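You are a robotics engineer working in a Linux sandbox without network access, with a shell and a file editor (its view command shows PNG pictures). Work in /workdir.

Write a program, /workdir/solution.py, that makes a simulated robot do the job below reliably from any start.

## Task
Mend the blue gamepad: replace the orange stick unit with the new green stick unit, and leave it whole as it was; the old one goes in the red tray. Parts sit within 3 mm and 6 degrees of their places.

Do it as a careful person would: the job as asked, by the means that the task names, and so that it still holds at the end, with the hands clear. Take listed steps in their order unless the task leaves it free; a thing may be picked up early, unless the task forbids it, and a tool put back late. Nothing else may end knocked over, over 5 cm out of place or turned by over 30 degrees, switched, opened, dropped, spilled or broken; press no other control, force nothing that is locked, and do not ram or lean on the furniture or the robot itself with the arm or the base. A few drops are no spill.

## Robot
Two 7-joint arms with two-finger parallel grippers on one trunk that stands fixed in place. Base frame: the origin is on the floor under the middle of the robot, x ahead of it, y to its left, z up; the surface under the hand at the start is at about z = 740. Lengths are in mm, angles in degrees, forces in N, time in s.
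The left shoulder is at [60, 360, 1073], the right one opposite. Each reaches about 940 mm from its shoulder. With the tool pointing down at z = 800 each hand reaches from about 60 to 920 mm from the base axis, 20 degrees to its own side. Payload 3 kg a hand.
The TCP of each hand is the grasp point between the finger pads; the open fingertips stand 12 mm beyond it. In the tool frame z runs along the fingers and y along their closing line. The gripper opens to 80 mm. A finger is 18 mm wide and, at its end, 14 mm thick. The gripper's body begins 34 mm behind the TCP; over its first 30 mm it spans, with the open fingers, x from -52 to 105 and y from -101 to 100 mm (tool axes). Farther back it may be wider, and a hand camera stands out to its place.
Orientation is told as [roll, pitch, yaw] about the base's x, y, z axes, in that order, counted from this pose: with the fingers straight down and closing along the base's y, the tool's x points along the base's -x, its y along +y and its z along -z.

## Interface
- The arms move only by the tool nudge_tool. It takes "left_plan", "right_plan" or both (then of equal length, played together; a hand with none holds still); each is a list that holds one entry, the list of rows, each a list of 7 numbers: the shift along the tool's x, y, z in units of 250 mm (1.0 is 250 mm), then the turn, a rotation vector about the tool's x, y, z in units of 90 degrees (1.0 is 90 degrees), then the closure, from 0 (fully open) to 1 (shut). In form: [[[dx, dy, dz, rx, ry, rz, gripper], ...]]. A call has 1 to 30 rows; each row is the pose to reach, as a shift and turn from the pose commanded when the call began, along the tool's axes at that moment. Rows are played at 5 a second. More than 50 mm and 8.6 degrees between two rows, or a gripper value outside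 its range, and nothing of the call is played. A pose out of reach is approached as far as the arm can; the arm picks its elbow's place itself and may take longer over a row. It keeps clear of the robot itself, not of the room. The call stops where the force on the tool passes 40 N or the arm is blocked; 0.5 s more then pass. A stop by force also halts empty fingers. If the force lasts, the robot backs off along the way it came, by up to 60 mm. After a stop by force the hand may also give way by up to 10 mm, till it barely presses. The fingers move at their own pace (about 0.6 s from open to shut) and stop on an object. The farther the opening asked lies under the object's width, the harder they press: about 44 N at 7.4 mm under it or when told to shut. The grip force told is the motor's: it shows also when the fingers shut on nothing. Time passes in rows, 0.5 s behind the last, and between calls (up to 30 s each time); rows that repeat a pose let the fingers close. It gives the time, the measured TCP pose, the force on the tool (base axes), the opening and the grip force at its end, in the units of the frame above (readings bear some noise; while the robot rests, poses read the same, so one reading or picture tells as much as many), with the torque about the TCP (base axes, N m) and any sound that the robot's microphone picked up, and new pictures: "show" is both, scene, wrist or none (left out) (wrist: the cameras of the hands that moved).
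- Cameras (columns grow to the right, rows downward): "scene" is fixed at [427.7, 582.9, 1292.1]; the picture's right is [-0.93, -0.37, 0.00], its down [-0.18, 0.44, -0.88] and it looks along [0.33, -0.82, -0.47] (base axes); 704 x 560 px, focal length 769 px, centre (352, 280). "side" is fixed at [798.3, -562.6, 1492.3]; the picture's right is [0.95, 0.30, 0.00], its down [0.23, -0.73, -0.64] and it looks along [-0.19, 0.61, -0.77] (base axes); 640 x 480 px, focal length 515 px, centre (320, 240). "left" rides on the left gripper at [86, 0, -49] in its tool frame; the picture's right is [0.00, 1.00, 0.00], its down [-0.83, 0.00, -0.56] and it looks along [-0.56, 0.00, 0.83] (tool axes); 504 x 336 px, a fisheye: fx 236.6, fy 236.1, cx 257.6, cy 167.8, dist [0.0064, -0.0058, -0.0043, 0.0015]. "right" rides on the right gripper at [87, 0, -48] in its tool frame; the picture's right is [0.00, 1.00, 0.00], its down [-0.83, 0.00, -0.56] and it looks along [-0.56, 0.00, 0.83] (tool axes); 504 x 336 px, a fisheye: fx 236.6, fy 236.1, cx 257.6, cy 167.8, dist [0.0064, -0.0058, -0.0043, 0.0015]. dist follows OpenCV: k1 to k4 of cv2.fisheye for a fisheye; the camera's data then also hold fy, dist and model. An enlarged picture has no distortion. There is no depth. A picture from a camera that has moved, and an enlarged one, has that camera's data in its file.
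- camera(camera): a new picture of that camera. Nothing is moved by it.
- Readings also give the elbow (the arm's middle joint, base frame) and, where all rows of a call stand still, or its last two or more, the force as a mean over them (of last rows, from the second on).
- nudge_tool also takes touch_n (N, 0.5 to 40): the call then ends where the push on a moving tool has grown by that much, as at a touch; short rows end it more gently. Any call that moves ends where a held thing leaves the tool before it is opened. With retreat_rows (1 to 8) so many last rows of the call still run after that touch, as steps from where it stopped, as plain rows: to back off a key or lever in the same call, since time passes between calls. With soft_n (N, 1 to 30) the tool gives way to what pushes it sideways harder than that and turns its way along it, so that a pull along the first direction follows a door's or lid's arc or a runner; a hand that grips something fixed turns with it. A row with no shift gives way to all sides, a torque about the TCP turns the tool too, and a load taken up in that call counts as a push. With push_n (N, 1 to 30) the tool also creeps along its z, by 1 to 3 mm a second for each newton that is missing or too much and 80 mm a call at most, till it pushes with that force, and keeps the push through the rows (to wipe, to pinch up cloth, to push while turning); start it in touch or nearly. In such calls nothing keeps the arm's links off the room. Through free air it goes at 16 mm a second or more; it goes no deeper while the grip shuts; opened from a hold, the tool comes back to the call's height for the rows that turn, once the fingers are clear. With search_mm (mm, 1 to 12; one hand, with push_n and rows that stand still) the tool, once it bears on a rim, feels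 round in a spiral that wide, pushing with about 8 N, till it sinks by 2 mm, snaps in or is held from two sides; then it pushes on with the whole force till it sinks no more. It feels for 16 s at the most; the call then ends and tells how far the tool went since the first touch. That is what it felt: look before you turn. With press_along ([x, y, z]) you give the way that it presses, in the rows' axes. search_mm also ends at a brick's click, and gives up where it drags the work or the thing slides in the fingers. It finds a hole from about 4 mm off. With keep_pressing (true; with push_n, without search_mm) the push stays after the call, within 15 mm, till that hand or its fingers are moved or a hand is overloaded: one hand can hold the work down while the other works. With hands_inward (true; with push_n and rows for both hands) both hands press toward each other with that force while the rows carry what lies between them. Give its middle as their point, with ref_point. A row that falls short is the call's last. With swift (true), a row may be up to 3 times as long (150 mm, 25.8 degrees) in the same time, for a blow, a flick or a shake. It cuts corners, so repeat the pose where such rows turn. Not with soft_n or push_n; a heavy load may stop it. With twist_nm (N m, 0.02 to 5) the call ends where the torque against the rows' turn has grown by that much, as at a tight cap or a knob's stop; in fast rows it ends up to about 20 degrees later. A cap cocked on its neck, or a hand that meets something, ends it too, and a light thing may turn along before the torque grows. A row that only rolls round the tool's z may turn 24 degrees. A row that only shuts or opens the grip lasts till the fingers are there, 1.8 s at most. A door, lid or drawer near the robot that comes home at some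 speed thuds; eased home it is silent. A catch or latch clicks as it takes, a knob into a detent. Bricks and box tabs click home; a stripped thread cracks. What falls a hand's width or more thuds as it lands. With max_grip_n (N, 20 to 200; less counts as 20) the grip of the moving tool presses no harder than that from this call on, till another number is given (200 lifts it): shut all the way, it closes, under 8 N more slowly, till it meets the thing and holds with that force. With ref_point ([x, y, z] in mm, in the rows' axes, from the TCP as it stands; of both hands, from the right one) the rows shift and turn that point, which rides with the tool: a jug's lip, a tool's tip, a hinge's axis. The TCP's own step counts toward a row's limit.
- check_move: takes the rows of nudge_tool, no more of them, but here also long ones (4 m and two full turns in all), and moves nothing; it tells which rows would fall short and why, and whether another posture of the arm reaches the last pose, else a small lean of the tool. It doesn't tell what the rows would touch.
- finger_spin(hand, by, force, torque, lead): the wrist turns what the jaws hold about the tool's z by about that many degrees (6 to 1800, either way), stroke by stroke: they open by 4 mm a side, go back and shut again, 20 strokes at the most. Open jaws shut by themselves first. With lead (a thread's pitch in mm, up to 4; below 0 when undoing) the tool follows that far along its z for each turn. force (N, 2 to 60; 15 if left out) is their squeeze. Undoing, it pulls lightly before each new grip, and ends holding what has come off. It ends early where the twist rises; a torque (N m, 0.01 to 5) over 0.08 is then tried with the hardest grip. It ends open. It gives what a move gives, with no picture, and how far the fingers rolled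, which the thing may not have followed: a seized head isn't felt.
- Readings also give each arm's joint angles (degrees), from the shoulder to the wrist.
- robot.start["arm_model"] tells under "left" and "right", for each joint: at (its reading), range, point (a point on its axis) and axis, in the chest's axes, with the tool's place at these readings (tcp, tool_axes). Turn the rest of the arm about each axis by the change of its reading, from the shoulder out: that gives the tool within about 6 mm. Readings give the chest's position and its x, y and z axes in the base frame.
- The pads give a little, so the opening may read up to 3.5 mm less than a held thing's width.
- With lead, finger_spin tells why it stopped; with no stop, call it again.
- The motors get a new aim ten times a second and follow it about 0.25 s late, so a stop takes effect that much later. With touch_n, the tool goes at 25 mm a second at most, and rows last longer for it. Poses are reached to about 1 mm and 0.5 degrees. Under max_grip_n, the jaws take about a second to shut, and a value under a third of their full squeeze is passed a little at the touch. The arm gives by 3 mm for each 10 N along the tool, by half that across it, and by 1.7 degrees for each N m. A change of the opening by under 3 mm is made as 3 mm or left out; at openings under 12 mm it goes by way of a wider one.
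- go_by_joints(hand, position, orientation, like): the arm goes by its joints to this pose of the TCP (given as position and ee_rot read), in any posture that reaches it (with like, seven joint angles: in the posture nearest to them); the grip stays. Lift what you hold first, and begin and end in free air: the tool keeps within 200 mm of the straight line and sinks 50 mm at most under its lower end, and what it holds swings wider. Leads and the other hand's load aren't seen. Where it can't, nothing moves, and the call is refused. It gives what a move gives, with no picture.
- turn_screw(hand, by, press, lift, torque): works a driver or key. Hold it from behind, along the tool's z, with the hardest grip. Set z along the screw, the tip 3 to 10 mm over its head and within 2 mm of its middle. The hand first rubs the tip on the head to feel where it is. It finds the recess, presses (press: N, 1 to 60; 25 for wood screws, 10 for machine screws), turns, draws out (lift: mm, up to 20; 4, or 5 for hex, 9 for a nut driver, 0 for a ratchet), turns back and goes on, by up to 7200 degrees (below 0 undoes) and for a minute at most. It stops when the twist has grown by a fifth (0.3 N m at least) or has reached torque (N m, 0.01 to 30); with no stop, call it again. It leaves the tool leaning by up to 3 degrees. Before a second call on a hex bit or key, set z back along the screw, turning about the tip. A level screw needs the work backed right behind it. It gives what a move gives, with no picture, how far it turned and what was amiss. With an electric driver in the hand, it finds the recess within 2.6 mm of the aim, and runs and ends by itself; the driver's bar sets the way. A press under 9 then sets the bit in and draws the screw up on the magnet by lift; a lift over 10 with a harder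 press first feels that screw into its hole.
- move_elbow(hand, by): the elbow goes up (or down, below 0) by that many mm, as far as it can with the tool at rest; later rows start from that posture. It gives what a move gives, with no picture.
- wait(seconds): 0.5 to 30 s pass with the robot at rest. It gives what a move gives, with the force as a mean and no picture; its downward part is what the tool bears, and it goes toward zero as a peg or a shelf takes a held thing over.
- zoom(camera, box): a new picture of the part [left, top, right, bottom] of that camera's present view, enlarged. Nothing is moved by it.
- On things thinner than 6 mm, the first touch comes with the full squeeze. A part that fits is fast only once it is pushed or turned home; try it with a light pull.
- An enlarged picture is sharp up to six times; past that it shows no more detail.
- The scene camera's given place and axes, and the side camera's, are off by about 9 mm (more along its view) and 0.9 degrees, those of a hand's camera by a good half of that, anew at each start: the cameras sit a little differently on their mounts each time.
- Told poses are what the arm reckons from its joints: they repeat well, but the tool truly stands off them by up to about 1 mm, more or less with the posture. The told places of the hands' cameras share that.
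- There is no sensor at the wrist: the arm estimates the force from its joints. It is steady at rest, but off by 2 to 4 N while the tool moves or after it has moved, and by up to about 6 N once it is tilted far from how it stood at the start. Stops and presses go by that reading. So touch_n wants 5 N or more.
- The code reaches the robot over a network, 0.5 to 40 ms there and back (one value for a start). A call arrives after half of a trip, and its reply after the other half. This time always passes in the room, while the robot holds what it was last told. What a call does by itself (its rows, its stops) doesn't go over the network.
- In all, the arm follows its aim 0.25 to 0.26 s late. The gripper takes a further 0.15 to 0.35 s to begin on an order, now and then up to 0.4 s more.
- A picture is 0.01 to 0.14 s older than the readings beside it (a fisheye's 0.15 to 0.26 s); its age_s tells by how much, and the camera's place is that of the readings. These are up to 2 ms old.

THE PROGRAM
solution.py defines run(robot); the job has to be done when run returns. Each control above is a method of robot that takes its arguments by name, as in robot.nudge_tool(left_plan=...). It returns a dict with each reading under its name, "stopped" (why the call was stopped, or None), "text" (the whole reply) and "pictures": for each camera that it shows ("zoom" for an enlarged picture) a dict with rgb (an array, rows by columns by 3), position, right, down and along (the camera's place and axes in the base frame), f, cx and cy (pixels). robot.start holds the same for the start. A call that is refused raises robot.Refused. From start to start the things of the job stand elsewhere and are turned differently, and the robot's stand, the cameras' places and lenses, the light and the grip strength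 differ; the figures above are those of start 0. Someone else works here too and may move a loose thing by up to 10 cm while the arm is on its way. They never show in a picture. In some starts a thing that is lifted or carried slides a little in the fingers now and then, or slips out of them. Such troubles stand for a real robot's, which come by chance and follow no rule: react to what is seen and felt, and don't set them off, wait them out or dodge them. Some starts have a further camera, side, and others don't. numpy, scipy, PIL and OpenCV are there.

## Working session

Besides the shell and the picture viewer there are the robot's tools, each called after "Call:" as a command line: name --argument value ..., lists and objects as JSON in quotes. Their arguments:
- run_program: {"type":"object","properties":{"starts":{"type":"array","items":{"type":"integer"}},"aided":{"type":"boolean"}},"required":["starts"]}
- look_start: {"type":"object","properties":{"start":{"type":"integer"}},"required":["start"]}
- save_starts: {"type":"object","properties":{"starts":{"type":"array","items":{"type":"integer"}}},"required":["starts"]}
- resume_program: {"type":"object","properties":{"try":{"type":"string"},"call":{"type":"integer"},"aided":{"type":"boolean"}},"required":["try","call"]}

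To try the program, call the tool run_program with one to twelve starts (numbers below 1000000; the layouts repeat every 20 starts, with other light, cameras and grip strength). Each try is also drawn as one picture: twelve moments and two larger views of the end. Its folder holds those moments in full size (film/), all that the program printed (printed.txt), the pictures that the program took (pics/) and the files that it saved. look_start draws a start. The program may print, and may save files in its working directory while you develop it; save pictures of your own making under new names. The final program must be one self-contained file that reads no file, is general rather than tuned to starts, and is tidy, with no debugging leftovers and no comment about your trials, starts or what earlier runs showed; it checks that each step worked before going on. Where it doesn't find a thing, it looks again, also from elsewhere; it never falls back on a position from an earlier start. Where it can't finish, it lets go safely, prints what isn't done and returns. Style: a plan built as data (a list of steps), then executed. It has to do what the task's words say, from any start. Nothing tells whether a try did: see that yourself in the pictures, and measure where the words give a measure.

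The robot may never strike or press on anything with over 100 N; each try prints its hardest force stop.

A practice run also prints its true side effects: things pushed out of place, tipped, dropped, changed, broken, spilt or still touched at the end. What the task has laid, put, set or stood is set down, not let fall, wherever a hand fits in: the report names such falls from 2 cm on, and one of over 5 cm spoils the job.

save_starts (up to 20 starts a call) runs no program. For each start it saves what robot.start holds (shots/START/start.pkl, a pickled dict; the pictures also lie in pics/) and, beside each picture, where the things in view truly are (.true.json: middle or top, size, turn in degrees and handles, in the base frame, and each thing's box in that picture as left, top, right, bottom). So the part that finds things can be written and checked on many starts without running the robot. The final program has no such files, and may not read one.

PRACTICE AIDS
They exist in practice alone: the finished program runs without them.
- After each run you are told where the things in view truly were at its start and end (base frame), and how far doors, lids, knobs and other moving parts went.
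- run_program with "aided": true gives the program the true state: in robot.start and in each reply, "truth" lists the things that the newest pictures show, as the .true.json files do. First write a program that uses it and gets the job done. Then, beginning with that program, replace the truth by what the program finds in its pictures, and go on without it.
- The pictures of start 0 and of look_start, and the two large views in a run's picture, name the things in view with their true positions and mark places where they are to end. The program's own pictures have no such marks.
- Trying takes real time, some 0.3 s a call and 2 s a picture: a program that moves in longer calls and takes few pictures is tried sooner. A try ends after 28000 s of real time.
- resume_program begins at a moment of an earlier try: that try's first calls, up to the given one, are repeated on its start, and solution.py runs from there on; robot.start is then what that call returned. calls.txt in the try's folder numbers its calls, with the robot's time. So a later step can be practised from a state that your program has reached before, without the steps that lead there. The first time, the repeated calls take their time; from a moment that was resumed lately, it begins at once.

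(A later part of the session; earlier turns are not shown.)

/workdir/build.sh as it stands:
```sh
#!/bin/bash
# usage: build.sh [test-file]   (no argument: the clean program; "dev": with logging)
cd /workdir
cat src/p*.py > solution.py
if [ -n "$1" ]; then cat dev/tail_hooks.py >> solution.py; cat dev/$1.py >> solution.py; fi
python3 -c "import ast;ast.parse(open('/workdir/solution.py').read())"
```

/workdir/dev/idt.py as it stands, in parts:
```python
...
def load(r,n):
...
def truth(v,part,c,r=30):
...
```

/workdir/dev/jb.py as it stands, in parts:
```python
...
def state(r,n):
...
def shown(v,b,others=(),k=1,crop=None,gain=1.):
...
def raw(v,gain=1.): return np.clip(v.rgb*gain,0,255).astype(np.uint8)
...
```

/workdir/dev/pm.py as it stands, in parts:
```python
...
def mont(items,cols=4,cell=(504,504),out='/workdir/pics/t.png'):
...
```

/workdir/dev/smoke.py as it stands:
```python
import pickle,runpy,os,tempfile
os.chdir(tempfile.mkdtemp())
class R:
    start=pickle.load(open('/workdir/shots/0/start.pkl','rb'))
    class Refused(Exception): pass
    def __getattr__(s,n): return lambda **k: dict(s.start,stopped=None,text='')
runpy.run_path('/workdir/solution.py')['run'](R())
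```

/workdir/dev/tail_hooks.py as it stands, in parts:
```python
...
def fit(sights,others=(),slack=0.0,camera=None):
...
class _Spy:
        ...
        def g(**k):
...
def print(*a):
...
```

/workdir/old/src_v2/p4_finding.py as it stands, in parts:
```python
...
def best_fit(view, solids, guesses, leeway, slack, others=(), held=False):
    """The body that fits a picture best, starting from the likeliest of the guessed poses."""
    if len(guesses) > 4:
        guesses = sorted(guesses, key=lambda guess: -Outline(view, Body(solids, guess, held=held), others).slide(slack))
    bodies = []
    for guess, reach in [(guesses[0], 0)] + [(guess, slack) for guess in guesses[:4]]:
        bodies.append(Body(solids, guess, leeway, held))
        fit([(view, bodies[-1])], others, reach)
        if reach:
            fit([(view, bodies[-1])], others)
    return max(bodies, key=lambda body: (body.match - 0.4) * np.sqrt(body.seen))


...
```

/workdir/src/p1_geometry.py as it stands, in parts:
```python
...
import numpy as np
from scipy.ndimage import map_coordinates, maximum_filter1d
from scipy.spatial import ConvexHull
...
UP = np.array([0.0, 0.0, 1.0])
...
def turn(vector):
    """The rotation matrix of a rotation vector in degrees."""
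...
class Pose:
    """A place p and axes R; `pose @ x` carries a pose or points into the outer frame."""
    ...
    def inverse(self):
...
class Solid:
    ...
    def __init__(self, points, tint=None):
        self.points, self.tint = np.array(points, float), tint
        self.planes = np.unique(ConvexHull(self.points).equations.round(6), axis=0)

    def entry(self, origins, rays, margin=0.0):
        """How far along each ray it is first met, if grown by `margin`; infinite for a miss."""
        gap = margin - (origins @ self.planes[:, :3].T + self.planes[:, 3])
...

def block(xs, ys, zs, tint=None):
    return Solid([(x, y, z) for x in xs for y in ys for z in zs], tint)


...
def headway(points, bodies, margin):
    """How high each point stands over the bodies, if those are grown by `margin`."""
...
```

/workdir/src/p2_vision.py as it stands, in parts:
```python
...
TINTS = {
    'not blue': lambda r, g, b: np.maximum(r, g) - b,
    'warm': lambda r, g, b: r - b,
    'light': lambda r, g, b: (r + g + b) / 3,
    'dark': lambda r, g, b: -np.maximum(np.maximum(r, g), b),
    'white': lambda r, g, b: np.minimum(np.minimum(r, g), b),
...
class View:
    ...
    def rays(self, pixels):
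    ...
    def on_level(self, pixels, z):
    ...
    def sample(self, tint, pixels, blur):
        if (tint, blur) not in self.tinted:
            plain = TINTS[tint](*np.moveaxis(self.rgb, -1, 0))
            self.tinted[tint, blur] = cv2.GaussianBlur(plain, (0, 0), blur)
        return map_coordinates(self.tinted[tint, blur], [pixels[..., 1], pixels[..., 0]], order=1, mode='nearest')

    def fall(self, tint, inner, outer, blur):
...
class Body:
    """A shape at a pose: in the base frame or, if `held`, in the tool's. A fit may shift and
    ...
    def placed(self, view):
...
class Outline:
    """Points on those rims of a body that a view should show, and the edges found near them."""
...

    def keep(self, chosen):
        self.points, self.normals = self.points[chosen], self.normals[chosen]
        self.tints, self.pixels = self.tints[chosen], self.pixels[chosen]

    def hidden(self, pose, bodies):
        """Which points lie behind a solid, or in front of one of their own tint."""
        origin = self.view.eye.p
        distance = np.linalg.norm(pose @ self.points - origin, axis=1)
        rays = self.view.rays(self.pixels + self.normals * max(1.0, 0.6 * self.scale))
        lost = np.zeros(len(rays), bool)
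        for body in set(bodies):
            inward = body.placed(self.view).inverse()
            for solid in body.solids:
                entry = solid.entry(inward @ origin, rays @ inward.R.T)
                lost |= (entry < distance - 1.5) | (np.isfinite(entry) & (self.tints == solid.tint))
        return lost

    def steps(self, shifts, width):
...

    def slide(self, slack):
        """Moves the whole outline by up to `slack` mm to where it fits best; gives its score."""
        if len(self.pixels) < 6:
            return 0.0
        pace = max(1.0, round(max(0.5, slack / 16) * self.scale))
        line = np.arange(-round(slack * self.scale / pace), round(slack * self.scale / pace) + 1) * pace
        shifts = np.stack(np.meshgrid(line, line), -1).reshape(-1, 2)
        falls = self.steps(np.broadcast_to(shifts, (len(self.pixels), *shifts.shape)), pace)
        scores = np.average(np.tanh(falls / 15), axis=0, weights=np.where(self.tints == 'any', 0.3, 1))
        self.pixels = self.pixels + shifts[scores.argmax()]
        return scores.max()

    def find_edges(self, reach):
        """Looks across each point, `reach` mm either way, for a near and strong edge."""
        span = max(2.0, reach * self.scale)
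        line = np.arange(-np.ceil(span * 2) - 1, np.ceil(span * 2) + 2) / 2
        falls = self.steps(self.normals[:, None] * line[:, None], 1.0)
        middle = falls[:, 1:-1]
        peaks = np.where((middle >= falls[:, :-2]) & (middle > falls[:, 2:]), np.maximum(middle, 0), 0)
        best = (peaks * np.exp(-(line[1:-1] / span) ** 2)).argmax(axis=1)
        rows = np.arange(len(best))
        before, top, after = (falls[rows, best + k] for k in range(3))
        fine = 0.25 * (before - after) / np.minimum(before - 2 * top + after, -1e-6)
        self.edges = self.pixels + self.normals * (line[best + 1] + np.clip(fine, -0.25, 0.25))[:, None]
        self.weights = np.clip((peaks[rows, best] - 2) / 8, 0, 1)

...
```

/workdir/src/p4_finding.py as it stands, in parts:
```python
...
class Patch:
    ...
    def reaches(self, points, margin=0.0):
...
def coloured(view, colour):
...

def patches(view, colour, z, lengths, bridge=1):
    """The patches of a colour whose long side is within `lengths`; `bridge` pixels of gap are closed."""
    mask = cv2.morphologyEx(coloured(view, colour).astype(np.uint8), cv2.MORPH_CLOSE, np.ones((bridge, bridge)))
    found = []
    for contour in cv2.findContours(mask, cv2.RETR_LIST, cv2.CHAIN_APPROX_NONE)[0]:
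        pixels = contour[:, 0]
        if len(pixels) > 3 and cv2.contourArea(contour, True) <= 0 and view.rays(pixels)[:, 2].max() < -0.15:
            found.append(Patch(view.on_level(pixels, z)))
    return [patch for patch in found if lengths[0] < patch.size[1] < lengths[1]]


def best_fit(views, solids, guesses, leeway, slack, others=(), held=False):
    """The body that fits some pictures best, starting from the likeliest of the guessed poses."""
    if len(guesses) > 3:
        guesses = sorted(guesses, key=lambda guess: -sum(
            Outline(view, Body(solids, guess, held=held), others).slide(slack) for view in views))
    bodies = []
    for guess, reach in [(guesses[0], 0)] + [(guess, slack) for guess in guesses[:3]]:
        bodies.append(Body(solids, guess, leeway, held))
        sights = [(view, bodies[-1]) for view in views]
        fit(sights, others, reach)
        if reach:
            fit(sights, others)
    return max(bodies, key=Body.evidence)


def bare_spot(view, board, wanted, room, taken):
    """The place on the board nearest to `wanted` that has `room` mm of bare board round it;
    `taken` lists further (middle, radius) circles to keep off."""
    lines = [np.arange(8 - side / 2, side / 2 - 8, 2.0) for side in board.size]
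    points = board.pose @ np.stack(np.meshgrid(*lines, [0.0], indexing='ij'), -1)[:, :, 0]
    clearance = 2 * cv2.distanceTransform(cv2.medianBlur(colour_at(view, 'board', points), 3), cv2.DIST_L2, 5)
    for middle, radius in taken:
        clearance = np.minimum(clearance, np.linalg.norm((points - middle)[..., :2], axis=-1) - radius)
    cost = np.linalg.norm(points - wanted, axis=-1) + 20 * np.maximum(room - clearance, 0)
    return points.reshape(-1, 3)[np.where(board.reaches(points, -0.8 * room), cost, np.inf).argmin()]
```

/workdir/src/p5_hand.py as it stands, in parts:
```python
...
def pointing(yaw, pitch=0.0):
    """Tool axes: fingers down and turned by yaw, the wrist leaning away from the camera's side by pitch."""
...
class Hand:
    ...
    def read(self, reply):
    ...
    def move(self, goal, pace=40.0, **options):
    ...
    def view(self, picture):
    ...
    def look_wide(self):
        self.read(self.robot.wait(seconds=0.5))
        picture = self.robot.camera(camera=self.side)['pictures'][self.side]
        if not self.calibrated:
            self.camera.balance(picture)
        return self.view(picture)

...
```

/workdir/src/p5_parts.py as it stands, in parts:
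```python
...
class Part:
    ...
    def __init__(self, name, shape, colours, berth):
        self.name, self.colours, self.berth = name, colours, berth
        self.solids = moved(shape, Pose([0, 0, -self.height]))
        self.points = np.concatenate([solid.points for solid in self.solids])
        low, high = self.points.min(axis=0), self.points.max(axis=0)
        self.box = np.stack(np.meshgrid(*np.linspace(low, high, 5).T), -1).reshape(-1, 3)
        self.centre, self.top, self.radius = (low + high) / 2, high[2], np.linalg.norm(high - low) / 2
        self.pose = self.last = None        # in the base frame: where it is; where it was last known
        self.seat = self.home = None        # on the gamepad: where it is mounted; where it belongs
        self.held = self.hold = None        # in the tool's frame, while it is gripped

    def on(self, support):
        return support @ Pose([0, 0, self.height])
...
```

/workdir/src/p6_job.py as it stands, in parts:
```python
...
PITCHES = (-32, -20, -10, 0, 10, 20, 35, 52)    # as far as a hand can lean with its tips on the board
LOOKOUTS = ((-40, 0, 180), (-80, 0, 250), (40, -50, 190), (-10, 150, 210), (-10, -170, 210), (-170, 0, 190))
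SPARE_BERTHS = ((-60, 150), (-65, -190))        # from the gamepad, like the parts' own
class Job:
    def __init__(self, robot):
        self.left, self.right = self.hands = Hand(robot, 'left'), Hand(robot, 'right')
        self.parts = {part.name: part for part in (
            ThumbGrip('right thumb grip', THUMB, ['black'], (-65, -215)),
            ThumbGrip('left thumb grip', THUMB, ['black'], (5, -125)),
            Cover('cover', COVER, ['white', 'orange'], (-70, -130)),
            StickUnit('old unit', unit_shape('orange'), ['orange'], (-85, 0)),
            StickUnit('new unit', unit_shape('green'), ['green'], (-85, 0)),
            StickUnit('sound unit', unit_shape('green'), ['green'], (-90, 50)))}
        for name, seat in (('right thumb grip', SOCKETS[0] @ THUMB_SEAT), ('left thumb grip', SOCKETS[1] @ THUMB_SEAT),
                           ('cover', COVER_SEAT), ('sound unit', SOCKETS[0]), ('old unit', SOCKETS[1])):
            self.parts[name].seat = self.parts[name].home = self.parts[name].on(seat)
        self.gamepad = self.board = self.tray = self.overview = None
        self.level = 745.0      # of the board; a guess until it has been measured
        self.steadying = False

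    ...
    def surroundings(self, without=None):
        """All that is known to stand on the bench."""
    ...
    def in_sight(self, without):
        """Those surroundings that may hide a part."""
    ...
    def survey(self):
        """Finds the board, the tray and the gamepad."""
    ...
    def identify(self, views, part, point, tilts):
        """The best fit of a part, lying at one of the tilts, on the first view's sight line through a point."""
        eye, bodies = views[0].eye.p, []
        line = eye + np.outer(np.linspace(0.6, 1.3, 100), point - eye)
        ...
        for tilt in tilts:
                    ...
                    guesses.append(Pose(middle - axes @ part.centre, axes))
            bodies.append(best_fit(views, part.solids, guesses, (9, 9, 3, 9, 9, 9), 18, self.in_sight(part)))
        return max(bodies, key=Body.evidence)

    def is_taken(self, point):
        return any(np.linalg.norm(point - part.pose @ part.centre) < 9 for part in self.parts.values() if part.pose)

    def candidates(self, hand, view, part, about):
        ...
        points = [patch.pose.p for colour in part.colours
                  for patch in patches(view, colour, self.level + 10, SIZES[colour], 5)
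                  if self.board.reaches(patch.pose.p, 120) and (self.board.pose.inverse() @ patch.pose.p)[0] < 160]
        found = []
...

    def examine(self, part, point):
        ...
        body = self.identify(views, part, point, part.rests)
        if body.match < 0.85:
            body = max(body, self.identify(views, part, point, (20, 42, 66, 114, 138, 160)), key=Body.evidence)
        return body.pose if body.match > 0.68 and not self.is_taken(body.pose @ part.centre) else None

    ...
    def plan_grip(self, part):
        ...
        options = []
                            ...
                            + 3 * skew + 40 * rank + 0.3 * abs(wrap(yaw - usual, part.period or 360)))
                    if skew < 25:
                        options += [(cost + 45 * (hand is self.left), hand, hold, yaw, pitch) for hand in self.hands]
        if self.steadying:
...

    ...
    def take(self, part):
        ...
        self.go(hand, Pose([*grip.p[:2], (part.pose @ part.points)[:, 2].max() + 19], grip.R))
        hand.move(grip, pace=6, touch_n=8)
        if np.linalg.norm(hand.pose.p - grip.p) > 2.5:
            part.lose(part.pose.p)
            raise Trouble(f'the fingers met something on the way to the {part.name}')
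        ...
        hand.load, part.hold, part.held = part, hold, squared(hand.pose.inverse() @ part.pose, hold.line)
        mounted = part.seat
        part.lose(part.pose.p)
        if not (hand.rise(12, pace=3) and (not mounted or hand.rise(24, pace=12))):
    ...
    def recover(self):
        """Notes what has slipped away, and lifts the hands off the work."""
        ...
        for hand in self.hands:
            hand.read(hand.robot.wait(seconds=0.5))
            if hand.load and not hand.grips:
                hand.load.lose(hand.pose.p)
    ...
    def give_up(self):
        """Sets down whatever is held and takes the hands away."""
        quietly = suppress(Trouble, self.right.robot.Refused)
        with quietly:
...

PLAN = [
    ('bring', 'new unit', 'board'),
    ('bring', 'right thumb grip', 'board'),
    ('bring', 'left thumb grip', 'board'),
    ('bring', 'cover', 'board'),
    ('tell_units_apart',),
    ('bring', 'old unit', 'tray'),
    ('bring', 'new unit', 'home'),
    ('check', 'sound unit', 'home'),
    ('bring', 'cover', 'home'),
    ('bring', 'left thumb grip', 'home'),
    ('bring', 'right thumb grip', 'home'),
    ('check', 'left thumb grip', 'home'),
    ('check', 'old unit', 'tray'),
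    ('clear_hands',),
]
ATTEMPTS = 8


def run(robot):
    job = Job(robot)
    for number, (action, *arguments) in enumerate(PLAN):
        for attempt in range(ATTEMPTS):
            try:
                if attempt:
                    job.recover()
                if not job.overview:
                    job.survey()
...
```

View /workdir/pics/t.png

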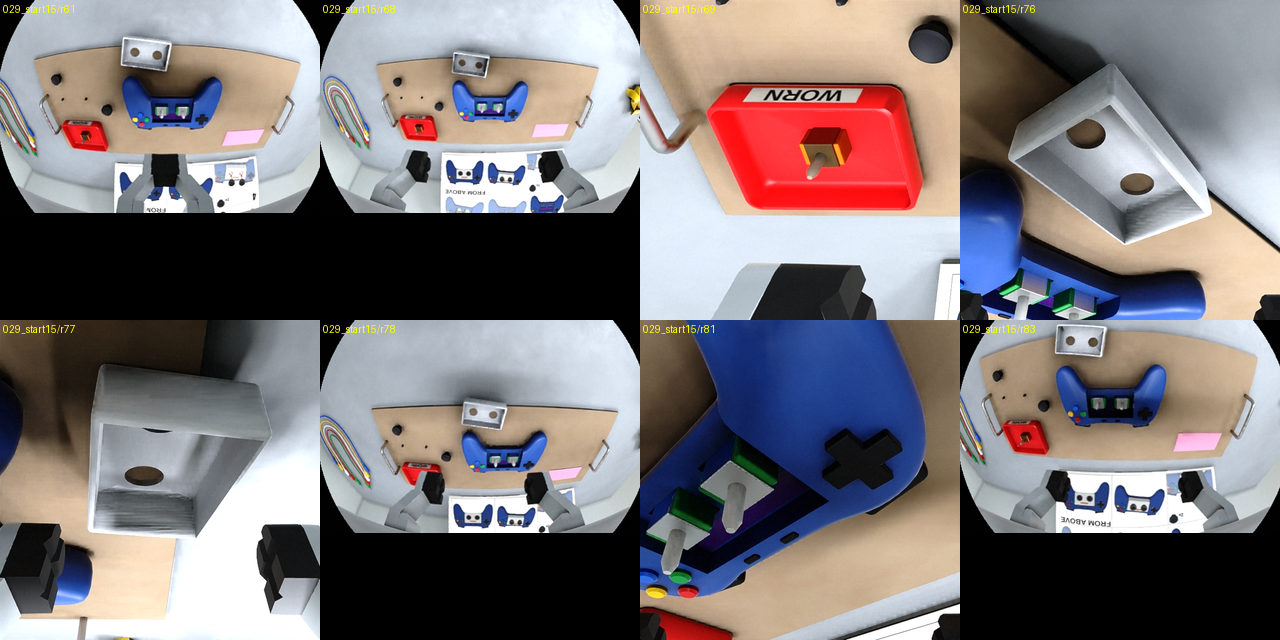

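```bash
cd /workdir; python3 - <<'E'
p='src/p2_vision.py'; s=open(p).read()
s=s.replace("""        return map_coordinates(self.tinted[tint, blur], [pixels[..., 1], pixels[..., 0]], order=1, mode='nearest')
""","""        return cv2.remap(self.tinted[tint, blur], pixels.astype(np.float32), None, cv2.INTER_LINEAR,
                         borderMode=cv2.BORDER_REPLICATE)
""")
s=s.replace("""    def slide(self, slack):""","""    def slide(self, slack, steps=16):""")
s=s.replace("slack / 16) * self.scale","slack / steps) * self.scale")
s=s.replace("""        rays = self.view.rays(self.pixels + self.normals * max(1.0, 0.6 * self.scale))
        lost = np.zeros(len(rays), bool)
        for body in set(bodies):
            inward = body.placed(self.view).inverse()
            for solid in body.solids:
                entry = solid.entry(inward @ origin, rays @ inward.R.T)
                lost |= (entry < distance - 1.5) | (np.isfinite(entry) & (self.tints == solid.tint))
        return lost
""","""        rays = self.view.rays(self.pixels + self.normals * max(1.0, 0.6 * self.scale))
        lost = np.zeros(len(rays), bool)
        for body in set(bodies):
            inward = body.placed(self.view).inverse()
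            for solid, entry in entries(body.solids, inward @ origin, rays @ inward.R.T):
                lost |= (entry < distance - 1.5) | (np.isfinite(entry) & (self.tints == solid.tint))
        return lost
""")
s=s.replace("""    def keep(self, chosen):
        self.points, self.normals = self.points[chosen], self.normals[chosen]
        self.tints, self.pixels = self.tints[chosen], self.pixels[chosen]
""","""    def keep(self, chosen):
        self.points, self.normals = self.points[chosen], self.normals[chosen]
        self.tints, self.pixels = self.tints[chosen], self.pixels[chosen]
""")
s=s.replace("""    def find_edges(self, reach):""","""    def promise(self, slack):
        \"\"\"A quick, rough score of how well the outline can be slid onto edges.\"\"\"
        self.keep(slice(None, None, 1 + len(self.pixels) // 60))
        return self.slide(slack, 10)

    def find_edges(self, reach):""")
open(p,'w').write(s)
p='src/p1_geometry.py'; s=open(p).read()
s=s.replace("""        self.planes = np.unique(ConvexHull(self.points).equations.round(6), axis=0)
""","""        self.planes = np.unique(ConvexHull(self.points).equations.round(6), axis=0)
        self.middle = self.points.mean(axis=0)
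        self.radius = np.linalg.norm(self.points - self.middle, axis=1).max()
""")
s=s.replace("""def block(xs""","""def entries(solids, origin, rays):
    \"\"\"Those of the solids that rays from a point come near, each with how far along they enter it.\"\"\"
    offsets = np.array([solid.middle for solid in solids]) - origin
    passing = (offsets ** 2).sum(axis=1) - ((rays @ offsets.T) ** 2).max(axis=0, initial=0)
    return [(solid, solid.entry(origin, rays)) for solid, gap in zip(solids, passing) if gap < solid.radius ** 2]


def block(xs""")
s=s.replace("""        for solid in body.solids:
            heights = np.minimum(heights, solid.entry(above, inward.R @ -UP, margin) - 500)
    return heights
""","""        down = inward.R @ -UP
        for solid in body.solids:
            offsets = solid.middle - above
            near = (offsets ** 2).sum(axis=1) - (offsets @ down) ** 2 < (solid.radius + 2 * margin) ** 2
            if near.any():
                heights[near] = np.minimum(heights[near], solid.entry(above[near], down, margin) - 500)
    return heights
""")
s=s.replace("from scipy.ndimage import map_coordinates, maximum_filter1d","from scipy.ndimage import map_coordinates, maximum_filter1d")
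open(p,'w').write(s)
p='src/p4_finding.py'; s=open(p).read()
s=s.replace("""Outline(view, Body(solids, guess, held=held), others).slide(slack) for view""","""Outline(view, Body(solids, guess, held=held), others).promise(slack) for view""")
s=s.replace("""def patches(view, colour, z, lengths, bridge=1):
    \"\"\"The patches of a colour whose long side is within `lengths`; `bridge` pixels of gap are closed.\"\"\"
    mask = cv2.morphologyEx(coloured(view, colour).astype(np.uint8), cv2.MORPH_CLOSE, np.ones((bridge, bridge)))
""","""def patches(view, colour, z, lengths, bridge=1, within=None):
    \"\"\"The patches of a colour whose long side is within `lengths`; `bridge` pixels of gap are closed.
    With `within`, only what is seen against that larger patch counts.\"\"\"
    mask = coloured(view, colour)
    if within:
        pixels = np.moveaxis(np.indices(mask.shape)[::-1], 0, -1)
        mask &= within.reaches(view.on_level(pixels, within.pose.p[2]), -5)
    mask = cv2.morphologyEx(mask.astype(np.uint8), cv2.MORPH_CLOSE, np.ones((bridge, bridge)))
""")
open(p,'w').write(s)
p='src/p6_job.py'; s=open(p).read()
s=s.replace("""SIZES[colour], 5)
                  if self""","""SIZES[colour], 5, colour == 'white' and self.board)
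                  if self""")
s=s.replace("""            bodies.append(best_fit(views, part.solids, guesses, (9, 9, 3, 9, 9, 9), 18, self.in_sight(part)))
""","""            bodies.append(best_fit(views, part.solids, guesses, (9, 9, 3, 9, 9, 9), 18, self.in_sight(part)))
            if np.percentile(headway(bodies[-1].pose @ part.box, self.surroundings(part), 0), 30) < -2:
                bodies[-1].match = 0.0
""")
open(p,'w').write(s)
E
cat > dev/ideval.py <<'E'
import sys; sys.path.insert(0,'/workdir/dev')
from idt import *
def cases(runs,two=None):
    for r in runs:
        for f in sorted(glob.glob(f'/workdir/runs/{r}/i*.pkl')):
            a=pickle.load(open(f,'rb'))
            if isinstance(a['n'],list) and (two is None or (len(a['n'])==2)==two): yield r,int(f[-7:-4]),a
E
timeout 200 python3 dev/idt.py | tail -16 | cut -c1-150
```

```text
         826608 function calls (823110 primitive calls) in 6.356 seconds

   Ordered by: internal time
   List reduced from 245 to 8 due to restriction <8>

   ncalls  tottime  percall  cumtime  percall filename:lineno(function)
    10273    0.721    0.000    1.293    0.000 /workdir/src/p1_geometry.py:81(entry)
    48214    0.717    0.000    0.717    0.000 {method 'reduce' of 'numpy.ufunc' objects}
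     3474    0.692    0.000    0.692    0.000 {remap}
      714    0.619    0.001    1.849    0.003 /workdir/src/p2_vision.py:155(steps)
      696    0.349    0.001    2.133    0.003 /workdir/src/p2_vision.py:143(hidden)
     2784    0.262    0.000    0.916    0.000 /workdir/src/p2_vision.py:124(rim)
       52    0.215    0.004    0.215    0.004 {GaussianBlur}
    23246    0.191    0.000    0.251    0.000 /workdir/src/p1_geometry.py:37(__matmul__)
```

```bash
cd /workdir; cat >> dev/ideval.py <<'E'
def one(c):
    r,n,a=c; j,vs,part,pt=load(r,n); t0=time.process_time()
    b=j.identify(vs,part,pt,part.rests)
    if len(vs)==2 and b.match<0.85: b=max(b,j.identify(vs,part,pt,(20,42,66,114,138,160)),key=Body.evidence)
    cen=b.pose@part.centre; t=truth(vs[-1],part,cen,18)
    return f"{r[4:]}/{n} {part.name[:9]:9} {b.match:.2f}/{b.seen} t{b.pose.tilt:.0f} "+(f"err {np.linalg.norm(cen-t['centre']):.1f} true t{t['tilt']}" if t else 'FALSE')+f' {time.process_time()-t0:.0f}s'
if __name__=='__main__':
    from multiprocessing import Pool
    cs=list(cases(sys.argv[2:],sys.argv[1]=='2')); seen=[]; keep=[]
    for c in cs:
        k=(c[0],c[2]['part'],tuple((c[2]['point']/8).round()))
        if k not in seen: seen.append(k); keep.append(c)
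    print(len(keep))
    with Pool(2) as p:
        for l in p.imap(one,keep): print(l,flush=True)
E
export OMP_NUM_THREADS=1 OPENBLAS_NUM_THREADS=1; timeout 550 python3 dev/ideval.py 2 029_start0 029_start3 029_start12 029_start15
```

```text
72
start0/15 new unit  0.98/282 t0 err 0.5 true t0 2s
start0/20 new unit  0.99/283 t0 err 0.5 true t0 2s
start0/30 right thu 1.00/172 t0 err 0.7 true t0 1s
start0/44 cover     0.99/686 t9 err 0.5 true t9 6s
start0/72 cover     0.65/407 t142 FALSE 23s
start0/74 cover     1.00/727 t17 err 0.1 true t17 5s
start0/97 left thum 0.88/169 t0 err 0.7 true t0 1s
start0/109 right thu 1.00/170 t0 err 0.6 true t0 1s
start3/15 new unit  0.94/314 t8 err 0.9 true t8 2s
start3/21 new unit  0.99/337 t0 err 0.6 true t0 2s
start3/48 old unit  0.85/284 t0 err 0.8 true t0 2s
start3/68 cover     0.28/439 t152 FALSE 24s
start3/70 cover     0.42/291 t34 FALSE 23s
start3/75 cover     0.40/559 t37 FALSE 24s
start3/80 cover     0.34/465 t145 FALSE 24s
start3/84 cover     1.00/775 t0 err 0.9 true t0 3s
start3/102 left thum 0.93/136 t0 err 0.6 true t0 2s
start12/11 new unit  0.98/333 t0 err 1.7 true t0 2s
start12/20 right thu 0.79/143 t13 err 2.0 true t9 5s
start12/40 old unit  0.65/240 t7 err 1.7 true t0 11s
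start12/47 old unit  0.59/296 t36 FALSE 12s
start12/49 old unit  0.59/294 t20 err 3.6 true t0 11s
start12/53 old unit  0.55/291 t96 FALSE 11s
start12/57 old unit  0.61/281 t29 FALSE 11s
start12/68 old unit  0.73/317 t0 err 2.3 true t0 11s
start12/73 old unit  0.62/301 t32 FALSE 11s
start12/101 new unit  0.83/336 t1 err 2.5 true t0 8s
start12/128 left thum 0.50/107 t166 FALSE 5s
start12/130 left thum 0.50/179 t12 FALSE 4s
start12/136 left thum 0.91/151 t3 err 1.7 true t0 2s
start12/159 right thu 0.52/121 t140 FALSE 5s
start12/161 right thu 0.39/178 t133 FALSE 3s
start12/170 right thu 0.50/143 t144 FALSE 4s
start12/172 right thu 0.55/132 t151 FALSE 5s
start12/184 right thu 0.52/138 t133 FALSE 5s
start12/186 right thu 0.42/168 t23 FALSE 5s
start12/199 right thu 0.69/129 t9 err 11.4 true t0 5s
start12/201 right thu 0.00/65 t168 FALSE 4s
start12/213 right thu 0.65/153 t65 err 1.9 true t64 5s
start12/250 right thu 0.55/108 t155 FALSE 4s
start12/297 right thu 0.80/130 t140 err 7.7 true t0 5s
start12/299 right thu 0.62/147 t38 err 1.9 true t33 5s
start12/323 right thu 0.67/119 t138 err 5.7 true t0 4s
start12/325 right thu 0.59/123 t149 FALSE 4s
start12/337 right thu 0.61/162 t86 err 3.7 true t33 5s
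start12/339 right thu 0.00/0 t0 FALSE 5s
start12/343 right thu 0.00/13 t2 FALSE 4s
start15/15 new unit  0.94/305 t16 err 0.7 true t16 2s
start15/21 new unit  0.94/318 t24 err 0.5 true t24 7s
start15/51 new unit  0.99/337 t0 err 0.9 true t0 2s
start15/66 cover     0.65/247 t36 FALSE 23s
start15/71 cover     0.43/256 t179 FALSE 23s
start15/75 cover     0.93/480 t180 err 1.4 true t180 4s
start15/81 cover     0.41/446 t14 FALSE 26s
start15/108 cover     0.43/296 t38 FALSE 23s
start15/110 cover     0.60/480 t157 FALSE 12s
start15/117 cover     0.43/249 t178 FALSE 23s
start15/125 cover     0.56/224 t38 FALSE 23s
start15/127 cover     0.50/229 t38 FALSE 21s
start15/133 cover     0.32/454 t160 FALSE 22s
start15/135 cover     0.39/219 t89 FALSE 24s
start15/158 cover     0.61/480 t159 FALSE 12s
start15/160 cover     0.53/230 t38 FALSE 22s
start15/185 cover     0.50/250 t177 FALSE 22s
start15/187 cover     0.39/205 t92 FALSE 25s
start15/216 cover     0.29/371 t143 FALSE 29s
start15/240 cover     0.39/215 t69 FALSE 24s
start15/242 cover     0.46/463 t143 FALSE 28s
start15/268 cover     0.60/480 t157 FALSE 12s
start15/270 cover     0.35/573 t47 FALSE 27s
start15/294 cover     0.39/449 t13 FALSE 25s
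start15/330 cover     0.29/408 t38 FALSE 26s
```

```bash
cd /workdir; cat > dev/idshow.py <<'E'
import sys; sys.path.insert(0,'/workdir/dev')
from idt import *
ims=[]
for a in sys.argv[3:]:
    if '=' in a: r=a.rstrip('='); continue
    j,vs,part,pt=load(r,int(a)); b=j.identify(vs,part,pt,part.rests)
    if len(vs)==2 and b.match<0.85: b=max(b,j.identify(vs,part,pt,(20,42,66,114,138,160)),key=Body.evidence)
    for v in vs: ims.append((f'{a} {b.match:.2f} t{b.pose.tilt:.0f}',shown(v,b,j.in_sight(part),1,None,1.5)))
mont(ims,int(sys.argv[1]),(int(sys.argv[2]),)*2)
E
timeout 300 python3 dev/idshow.py 4 320 029_start12= 40 68 101 128 159 199 213 299; grep "fit.*|" runs/029_start12/log.txt | head -3
```

```text
     fit 0.93/698 [628.8 -98.7 745.6] y-0.1 t0.0 | 1.00/84  | 0.97/711 [628.7 -98.5 746.3] y-0.1 t0.0 | 1.00/76 
```

View /workdir/pics/t.png

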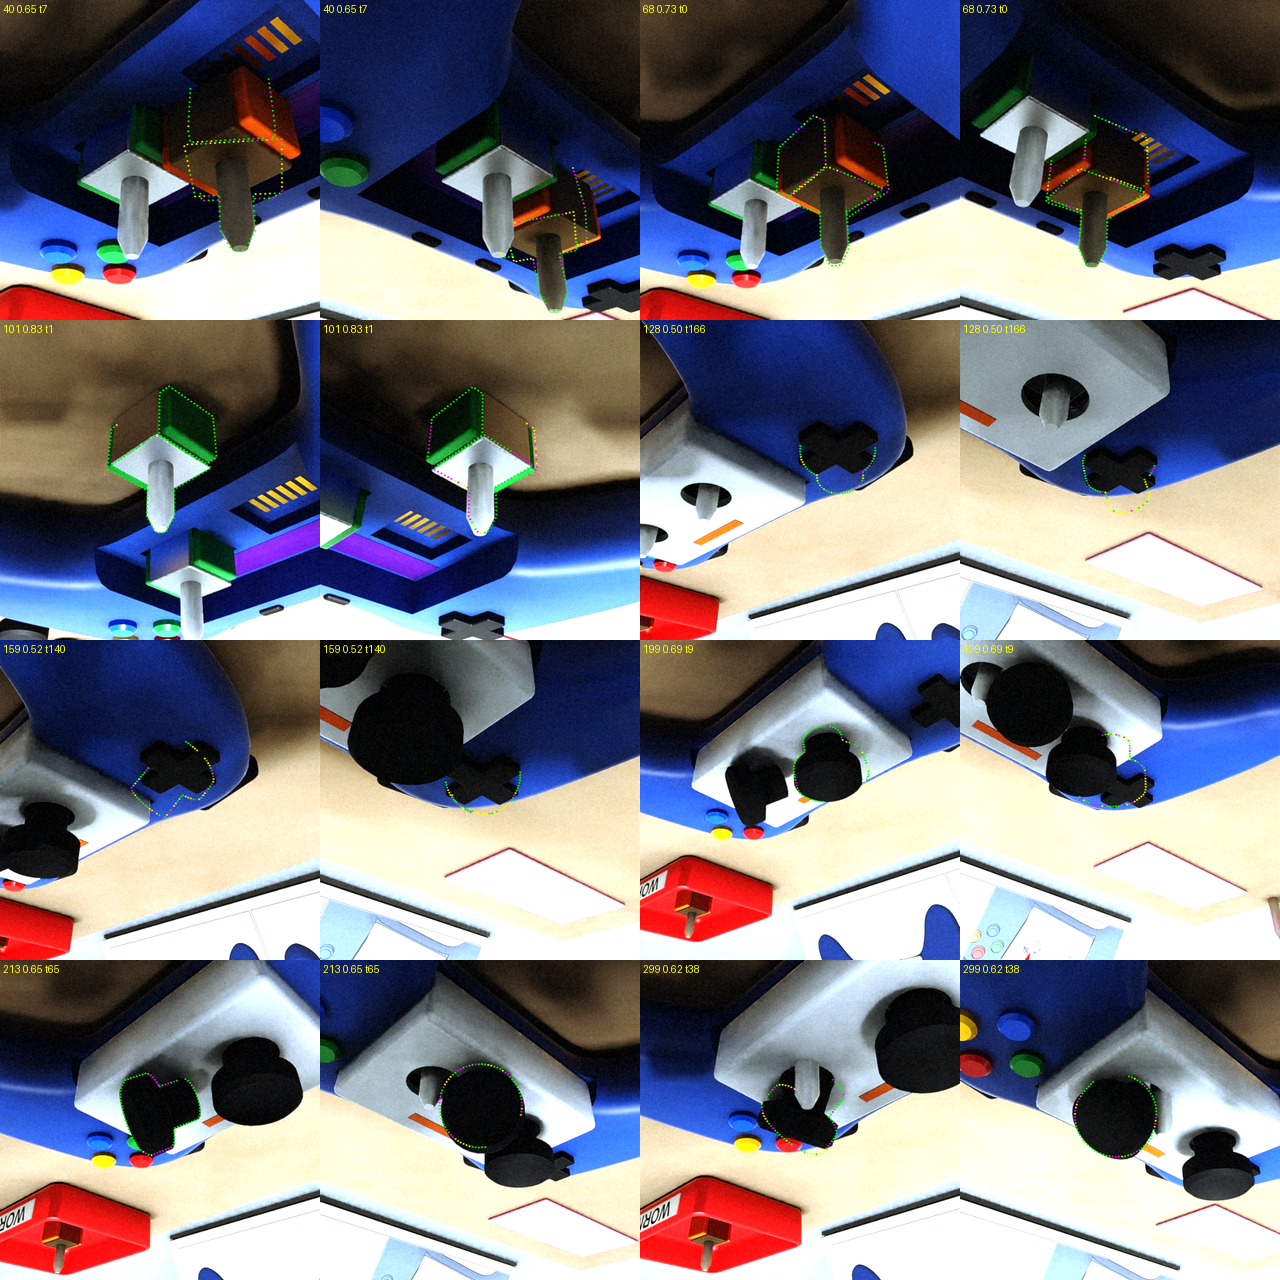

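```bash
cd /workdir; python3 - <<'E'
p='src/p4_finding.py'; s=open(p).read()
old=s[s.index("    bodies = []\n    for guess, reach"):s.index("def bare_spot(")]
new='''    bodies = []
    for guess, reach in [(guesses[0], 0)] * (len(guesses) == 1) + [(guess, slack) for guess in guesses[:4]]:
        body = Body(solids, guess, leeway, held)
        sights = [(view, body) for view in views]
        fit(sights, others, reach)
        if reach:
            fit(sights, others, 3 * (len(views) > 1))
        if len(views) > 1:
            rate(body, views, others)
        bodies.append(body)
    return max(bodies, key=Body.evidence)


def rate(body, views, others):
    """Scores a body against several pictures, each of which may be a little out of line."""
    singles = [Body(body.solids, body.pose, (0.3, 0.3, 0.3, 0, 0, 0)) for _ in views]
    fit(list(zip(views, singles)), others, 2.5)
    body.seen = sum(single.seen for single in singles)
    body.match = sum(single.match * single.seen for single in singles) / max(body.seen, 80)


'''
s=s.replace(old,new).replace("if len(guesses) > 3:","if len(guesses) > 4:"); open(p,'w').write(s)
p='dev/ideval.py'; s=open(p).read()
s=s.replace("    if len(vs)==2 and b.match<0.85:","    m0=b.match\n    if len(vs)==2 and b.match<0.85:").replace("{part.name[:9]:9} ","{part.name[:5]:5} {m0:.2f} ")
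s=s.replace("if k not in seen:","if k not in seen and not (c[0]=='029_start15' and c[1]>112):")
open(p,'w').write(s)
E
export OMP_NUM_THREADS=1 OPENBLAS_NUM_THREADS=1; timeout 550 python3 dev/ideval.py 2 029_start0 029_start3 029_start12 029_start15 | sed 's/start//' | paste - - | column -t -s$'\t'
```

```text
bash: column: command not found
```

```bash
cd /workdir; export OMP_NUM_THREADS=1 OPENBLAS_NUM_THREADS=1; timeout 570 python3 dev/ideval.py 2 029_start0 029_start3 029_start12 029_start15 > /tmp/ev.txt; sed 's/start//' /tmp/ev.txt | paste - - -d'|'
```

```text
56|0/15 new u 0.98 0.98/282 t0 err 0.5 true t0 2s
0/20 new u 0.99 0.99/283 t0 err 0.5 true t0 2s|0/30 right 0.99 0.99/173 t0 err 0.7 true t0 2s
0/44 cover 1.00 1.00/686 t9 err 0.4 true t9 8s|0/72 cover 0.33 0.63/411 t142 FALSE 25s
0/74 cover 1.00 1.00/729 t17 err 0.1 true t17 6s|0/97 left  0.88 0.88/166 t0 err 0.7 true t0 2s
0/109 right 1.00 1.00/170 t0 err 0.6 true t0 2s|3/15 new u 0.92 0.92/314 t8 err 0.9 true t8 2s
3/21 new u 0.99 0.99/337 t0 err 0.6 true t0 2s|3/48 old u 0.86 0.86/281 t0 err 0.8 true t0 2s
3/68 cover 0.29 0.38/578 t36 FALSE 27s|3/70 cover 0.22 0.44/167 t109 FALSE 26s
3/75 cover 0.25 0.36/598 t37 FALSE 27s|3/80 cover 0.00 0.34/516 t145 FALSE 27s
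3/84 cover 1.00 1.00/775 t0 err 0.9 true t0 5s|3/102 left  0.93 0.93/136 t0 err 0.6 true t0 2s
12/11 new u 1.00 1.00/333 t0 err 1.7 true t0 2s|12/20 right 0.84 0.86/147 t13 err 2.0 true t9 8s
12/40 old u 0.57 0.58/290 t7 FALSE 13s|12/47 old u 0.52 0.55/289 t25 FALSE 15s
12/49 old u 0.47 0.56/269 t41 err 8.3 true t0 14s|12/53 old u 0.00 0.50/257 t60 err 6.9 true t0 14s
12/57 old u 0.59 0.62/280 t28 FALSE 14s|12/68 old u 0.71 0.71/317 t0 err 2.3 true t0 14s
12/73 old u 0.68 0.68/231 t95 err 17.6 true t0 15s|12/101 new u 0.99 0.99/334 t1 err 2.5 true t0 2s
12/128 left  0.00 0.54/108 t166 FALSE 5s|12/130 left  0.47 0.47/174 t161 FALSE 6s
12/136 left  0.95 0.95/149 t3 err 1.7 true t0 2s|12/159 right 0.54 0.54/113 t173 FALSE 6s
12/161 right 0.35 0.41/180 t35 FALSE 5s|12/170 right 0.51 0.51/119 t154 FALSE 6s
12/172 right 0.50 0.57/143 t133 FALSE 6s|12/184 right 0.47 0.54/138 t133 FALSE 6s
12/186 right 0.43 0.44/172 t52 FALSE 6s|12/199 right 0.67 0.72/133 t140 err 6.7 true t0 7s
12/201 right 0.00 0.00/68 t168 FALSE 6s|12/213 right 0.91 0.91/152 t64 err 2.1 true t64 3s
12/250 right 0.52 0.52/113 t175 FALSE 5s|12/297 right 0.00 0.75/130 t140 err 7.4 true t0 7s
12/299 right 0.84 0.84/153 t32 err 1.5 true t33 7s|12/323 right 0.00 0.73/124 t138 err 5.6 true t0 7s
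12/325 right 0.58 0.58/113 t175 FALSE 6s|12/337 right 0.86 0.86/153 t31 err 1.2 true t33 2s
12/339 right 0.00 0.00/0 t0 FALSE 6s|12/343 right 0.30 0.30/25 t74 FALSE 6s
15/15 new u 0.94 0.94/306 t16 err 0.7 true t16 2s|15/21 new u 0.93 0.93/311 t22 err 0.5 true t24 2s
15/51 new u 0.99 0.99/336 t0 err 0.9 true t0 2s|15/66 cover 0.24 0.65/248 t36 FALSE 26s
15/71 cover 0.50 0.50/487 t142 FALSE 26s|15/75 cover 0.99 0.99/480 t180 err 1.4 true t180 4s
15/81 cover 0.30 0.43/446 t13 FALSE 25s|15/108 cover 0.25 0.50/223 t90 FALSE 25s
15/110 cover 0.48 0.61/480 t155 FALSE 15s|
```

```bash
cd /workdir; cat > /tmp/c.py <<'E'
import sys; sys.path.insert(0,'/workdir/dev')
from idt import *
ims=[]
for n in (40,49):
    j,vs,part,pt=load('029_start12',n); t=truth(vs[0],part,pt,40); print(n,pt,t['centre'],t['yaw'],j.gamepad.p)
    R=turn((t['yaw']+90)*UP); g=Pose(np.array(t['centre'])-R@part.centre+[0,1.4,0],R)
    for v in vs: print([round(Outline(v,Body(part.solids,Pose(g.p,turn(a*UP)@R)),j.in_sight(part)).promise(18),2) for a in range(0,180,12)])
    b=best_fit(vs,part.solids,[g],(9,9,3,9,9,9),18,j.in_sight(part)); print(b.match,b.seen,b.pose@part.centre,b.pose.yaw)
    for v in vs: ims.append((f'{n}',shown(v,b,j.in_sight(part),1,None,1.5)))
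v=vs[0]; ims.append(('tint',np.repeat(np.clip(128+2*TINTS['orange'](*np.moveaxis(cv2.GaussianBlur(v.rgb,(0,0),1),-1,0)),0,255).astype(np.uint8)[...,None],3,-1)))
ims.append(('39',raw(state('029_start12',39)[2])))
mont(ims,3,(420,420))
E
python3 /tmp/c.py
```

```text
40 [ 631.69 -113.91  761.04] [631.0, -95.0, 776.0] -90.0 [628.25 -98.45 746.08]
[np.float64(0.92), np.float64(0.88), np.float64(0.87), np.float64(0.85), np.float64(0.85), np.float64(0.82), np.float64(0.78), np.float64(0.75), np.float64(0.66), np.float64(0.71), np.float64(0.57), np.float64(0.64), np.float64(0.92), np.float64(0.85), np.float64(0.92)]
[np.float64(0.91), np.float64(0.88), np.float64(0.85), np.float64(0.79), np.float64(0.77), np.float64(0.7), np.float64(0.65), np.float64(0.74), np.float64(0.82), np.float64(0.89), np.float64(0.88), np.float64(0.87), np.float64(0.86), np.float64(0.9), np.float64(0.86)]
0.9125874125874126 286 [630.33 -93.11 776.19] 0.3379036457186443
49 [639.72 -92.9  764.89] [631.0, -95.0, 776.0] -90.0 [628.25 -98.45 746.08]
[np.float64(0.85), np.float64(0.83), np.float64(0.79), np.float64(0.79), np.float64(0.76), np.float64(0.73), np.float64(0.75), np.float64(0.72), np.float64(0.71), np.float64(0.68), np.float64(0.67), np.float64(0.87), np.float64(0.67), np.float64(0.71), np.float64(0.82)]
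[np.float64(0.82), np.float64(0.79), np.float64(0.75), np.float64(0.74), np.float64(0.9), np.float64(0.6), np.float64(0.56), np.float64(0.63), np.float64(0.68), np.float64(0.75), np.float64(0.76), np.float64(0.77), np.float64(0.82), np.float64(0.77), np.float64(0.78)]
0.8202614379084967 306 [630.   -93.17 776.31] -0.981542975429573
```

View /workdir/pics/t.png

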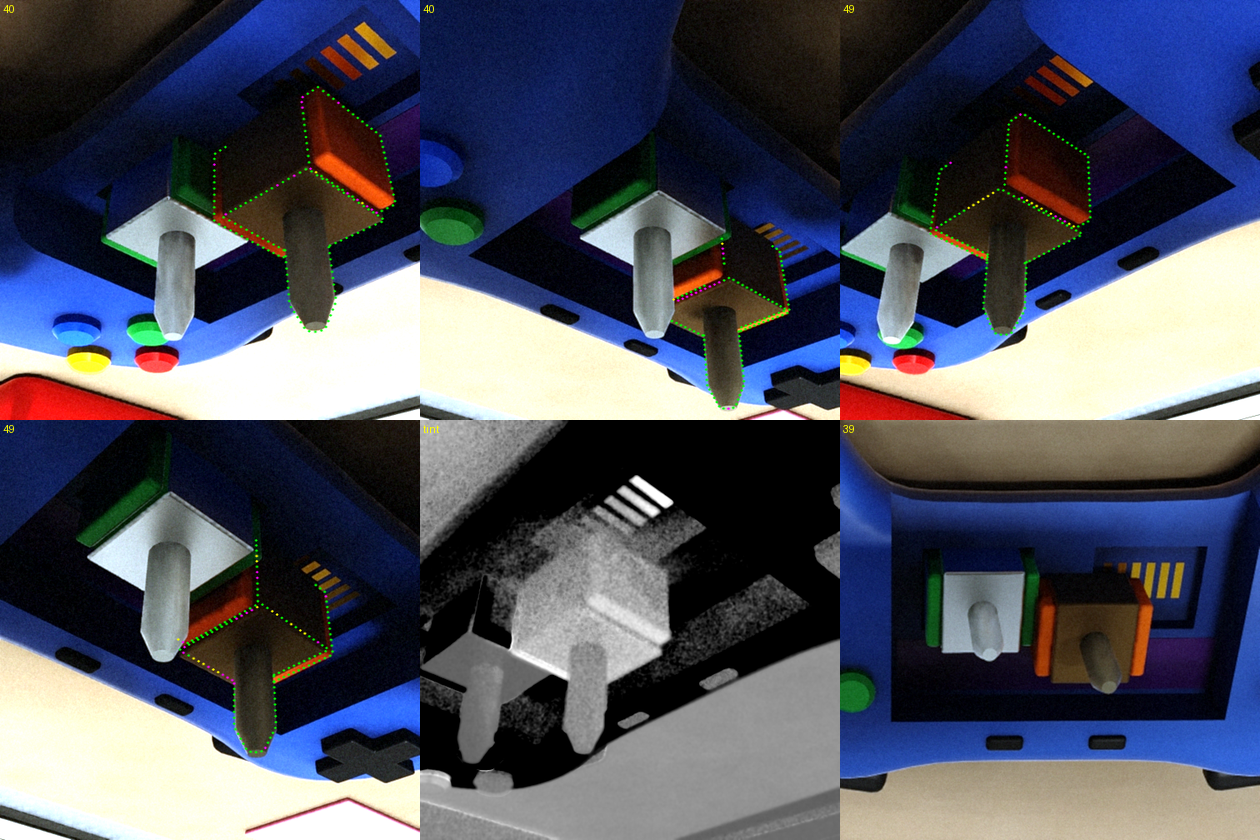

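```bash
cd /workdir; python3 - <<'E'
p='src/p6_job.py'; s=open(p).read()
s=s.replace("""        if body.match < 0.85:
            body = max(body, self.identify(views, part, point, (20, 42, 66, 114, 138, 160)), key=Body.evidence)
        return body.pose if body.match > 0.68 and""","""        for tilts in (part.rests, LEANING):
            if 0.45 < body.match < 0.85:
                body = max(body, self.identify(views, part, body.pose @ part.centre, tilts), key=Body.evidence)
        return body.pose if body.match > 0.7 and""")
s=s.replace("part.pose @ part.centre) < 9 for part","part.pose @ part.centre) < 12 for part")
s=s.replace("""LOOKOUTS = (""","""LEANING = (20, 42, 66, 114, 138, 160)           # tilts at which a part may lie against something
LOOKOUTS = (""")
s=s.replace("""                    if skew < 25:
""","""                    cost += 60 * sum(np.abs(axes - pointing(yaw, pitch)).max() < 0.3 for axes in part.failed_grips)
                    if skew < 25:
""")
s=s.replace("""        hand.move(grip, pace=6, touch_n=8)
""","""        hand.move(grip, pace=6, touch_n=8)
        part.failed_grips += [grip.R] * (not part.seat)
""")
s=s.replace("""        mounted = part.seat
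""","""        mounted, part.failed_grips = part.seat, []
""")
s=s.replace("""        for attempt in range(ATTEMPTS):
            try:
                if attempt:
                    job.recover()
""","""        for attempt in range(ATTEMPTS if job.time < PATIENCE else 1):
            try:
                if attempt:
                    job.recover()
""")
s=s.replace("ATTEMPTS = 8\n","ATTEMPTS = 8\nPATIENCE = 3000     # seconds after which a failed step is no longer tried again\n")
old=s[s.index("def run(robot):"):]
new='''def accomplish(job, action, *arguments):
    """Carries out one step of the plan, anew after each mishap; tells whether it is done."""
    for attempt in range(ATTEMPTS):
        try:
            if attempt:
                job.recover()
            if not job.overview:
                job.survey()
            getattr(job, action)(*arguments)
            return True
        except (Trouble, job.robot.Refused) as trouble:
            print(f'Hitch: {trouble}')
        if max(hand.reply['time_s'] for hand in job.hands) > PATIENCE:
            break
    return False


def run(robot):
    job = Job(robot)
    for number, (_, *step) in enumerate(PLAN):
        if not accomplish(job, *step):
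            job.give_up()
            print('Not done:', '; '.join(words for words, *_ in PLAN[number:]))
            return
    print('The gamepad is mended.')
'''
s=s.replace(old,new)
old=s[s.index("PLAN = ["):s.index("ATTEMPTS = 8")]
new='''PLAN = [
    ('stand the green unit ready', 'bring', 'new unit', 'board'),
    ('take off the right thumb grip', 'bring', 'right thumb grip', 'board'),
    ('take off the left thumb grip', 'bring', 'left thumb grip', 'board'),
    ('take off the cover', 'bring', 'cover', 'board'),
    ('find the orange unit', 'tell_units_apart'),
    ('put the orange unit in the tray', 'bring', 'old unit', 'tray'),
    ('fit the green unit', 'bring', 'new unit', 'home'),
    ('check the other unit', 'check', 'sound unit', 'home'),
    ('snap the cover on', 'bring', 'cover', 'home'),
    ('put on the left thumb grip', 'bring', 'left thumb grip', 'home'),
    ('put on the right thumb grip', 'bring', 'right thumb grip', 'home'),
    ('check the left thumb grip', 'check', 'left thumb grip', 'home'),
    ('check the tray', 'check', 'old unit', 'tray'),
    ('take the hands away', 'clear_hands'),
]
'''
s=s.replace(old,new)
s=s.replace("""    def __init__(self, robot):
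        self.left, self.right""","""    def __init__(self, robot):
        self.robot = robot
        self.left, self.right""").replace("suppress(Trouble, self.right.robot.Refused)","suppress(Trouble, self.robot.Refused)").replace("hand.robot.wait(seconds=0.5))\n            if hand.load","self.robot.wait(seconds=0.5))\n            if hand.load")
open(p,'w').write(s)
p='src/p5_parts.py'; s=open(p).read()
s=s.replace("""while it is gripped
""","""while it is gripped
        self.failed_grips = []              # the tool's axes in attempts to take it that came to nothing
""")
open(p,'w').write(s)
E
cat >> dev/tail_hooks.py <<'E'
_T0=_time.time(); _lo=Job.lookouts
def _l(self,about):
    for x in _lo(self,about):
        if _time.time()-_T0>2100: raise RuntimeError('dev time guard')
        yield x
Job.lookouts=_l
E
./build.sh none; python3 dev/smoke.py | cut -c1-100
```

```text
Not done: stand the green unit ready; take off the right thumb grip; take off the left thumb grip; t
```

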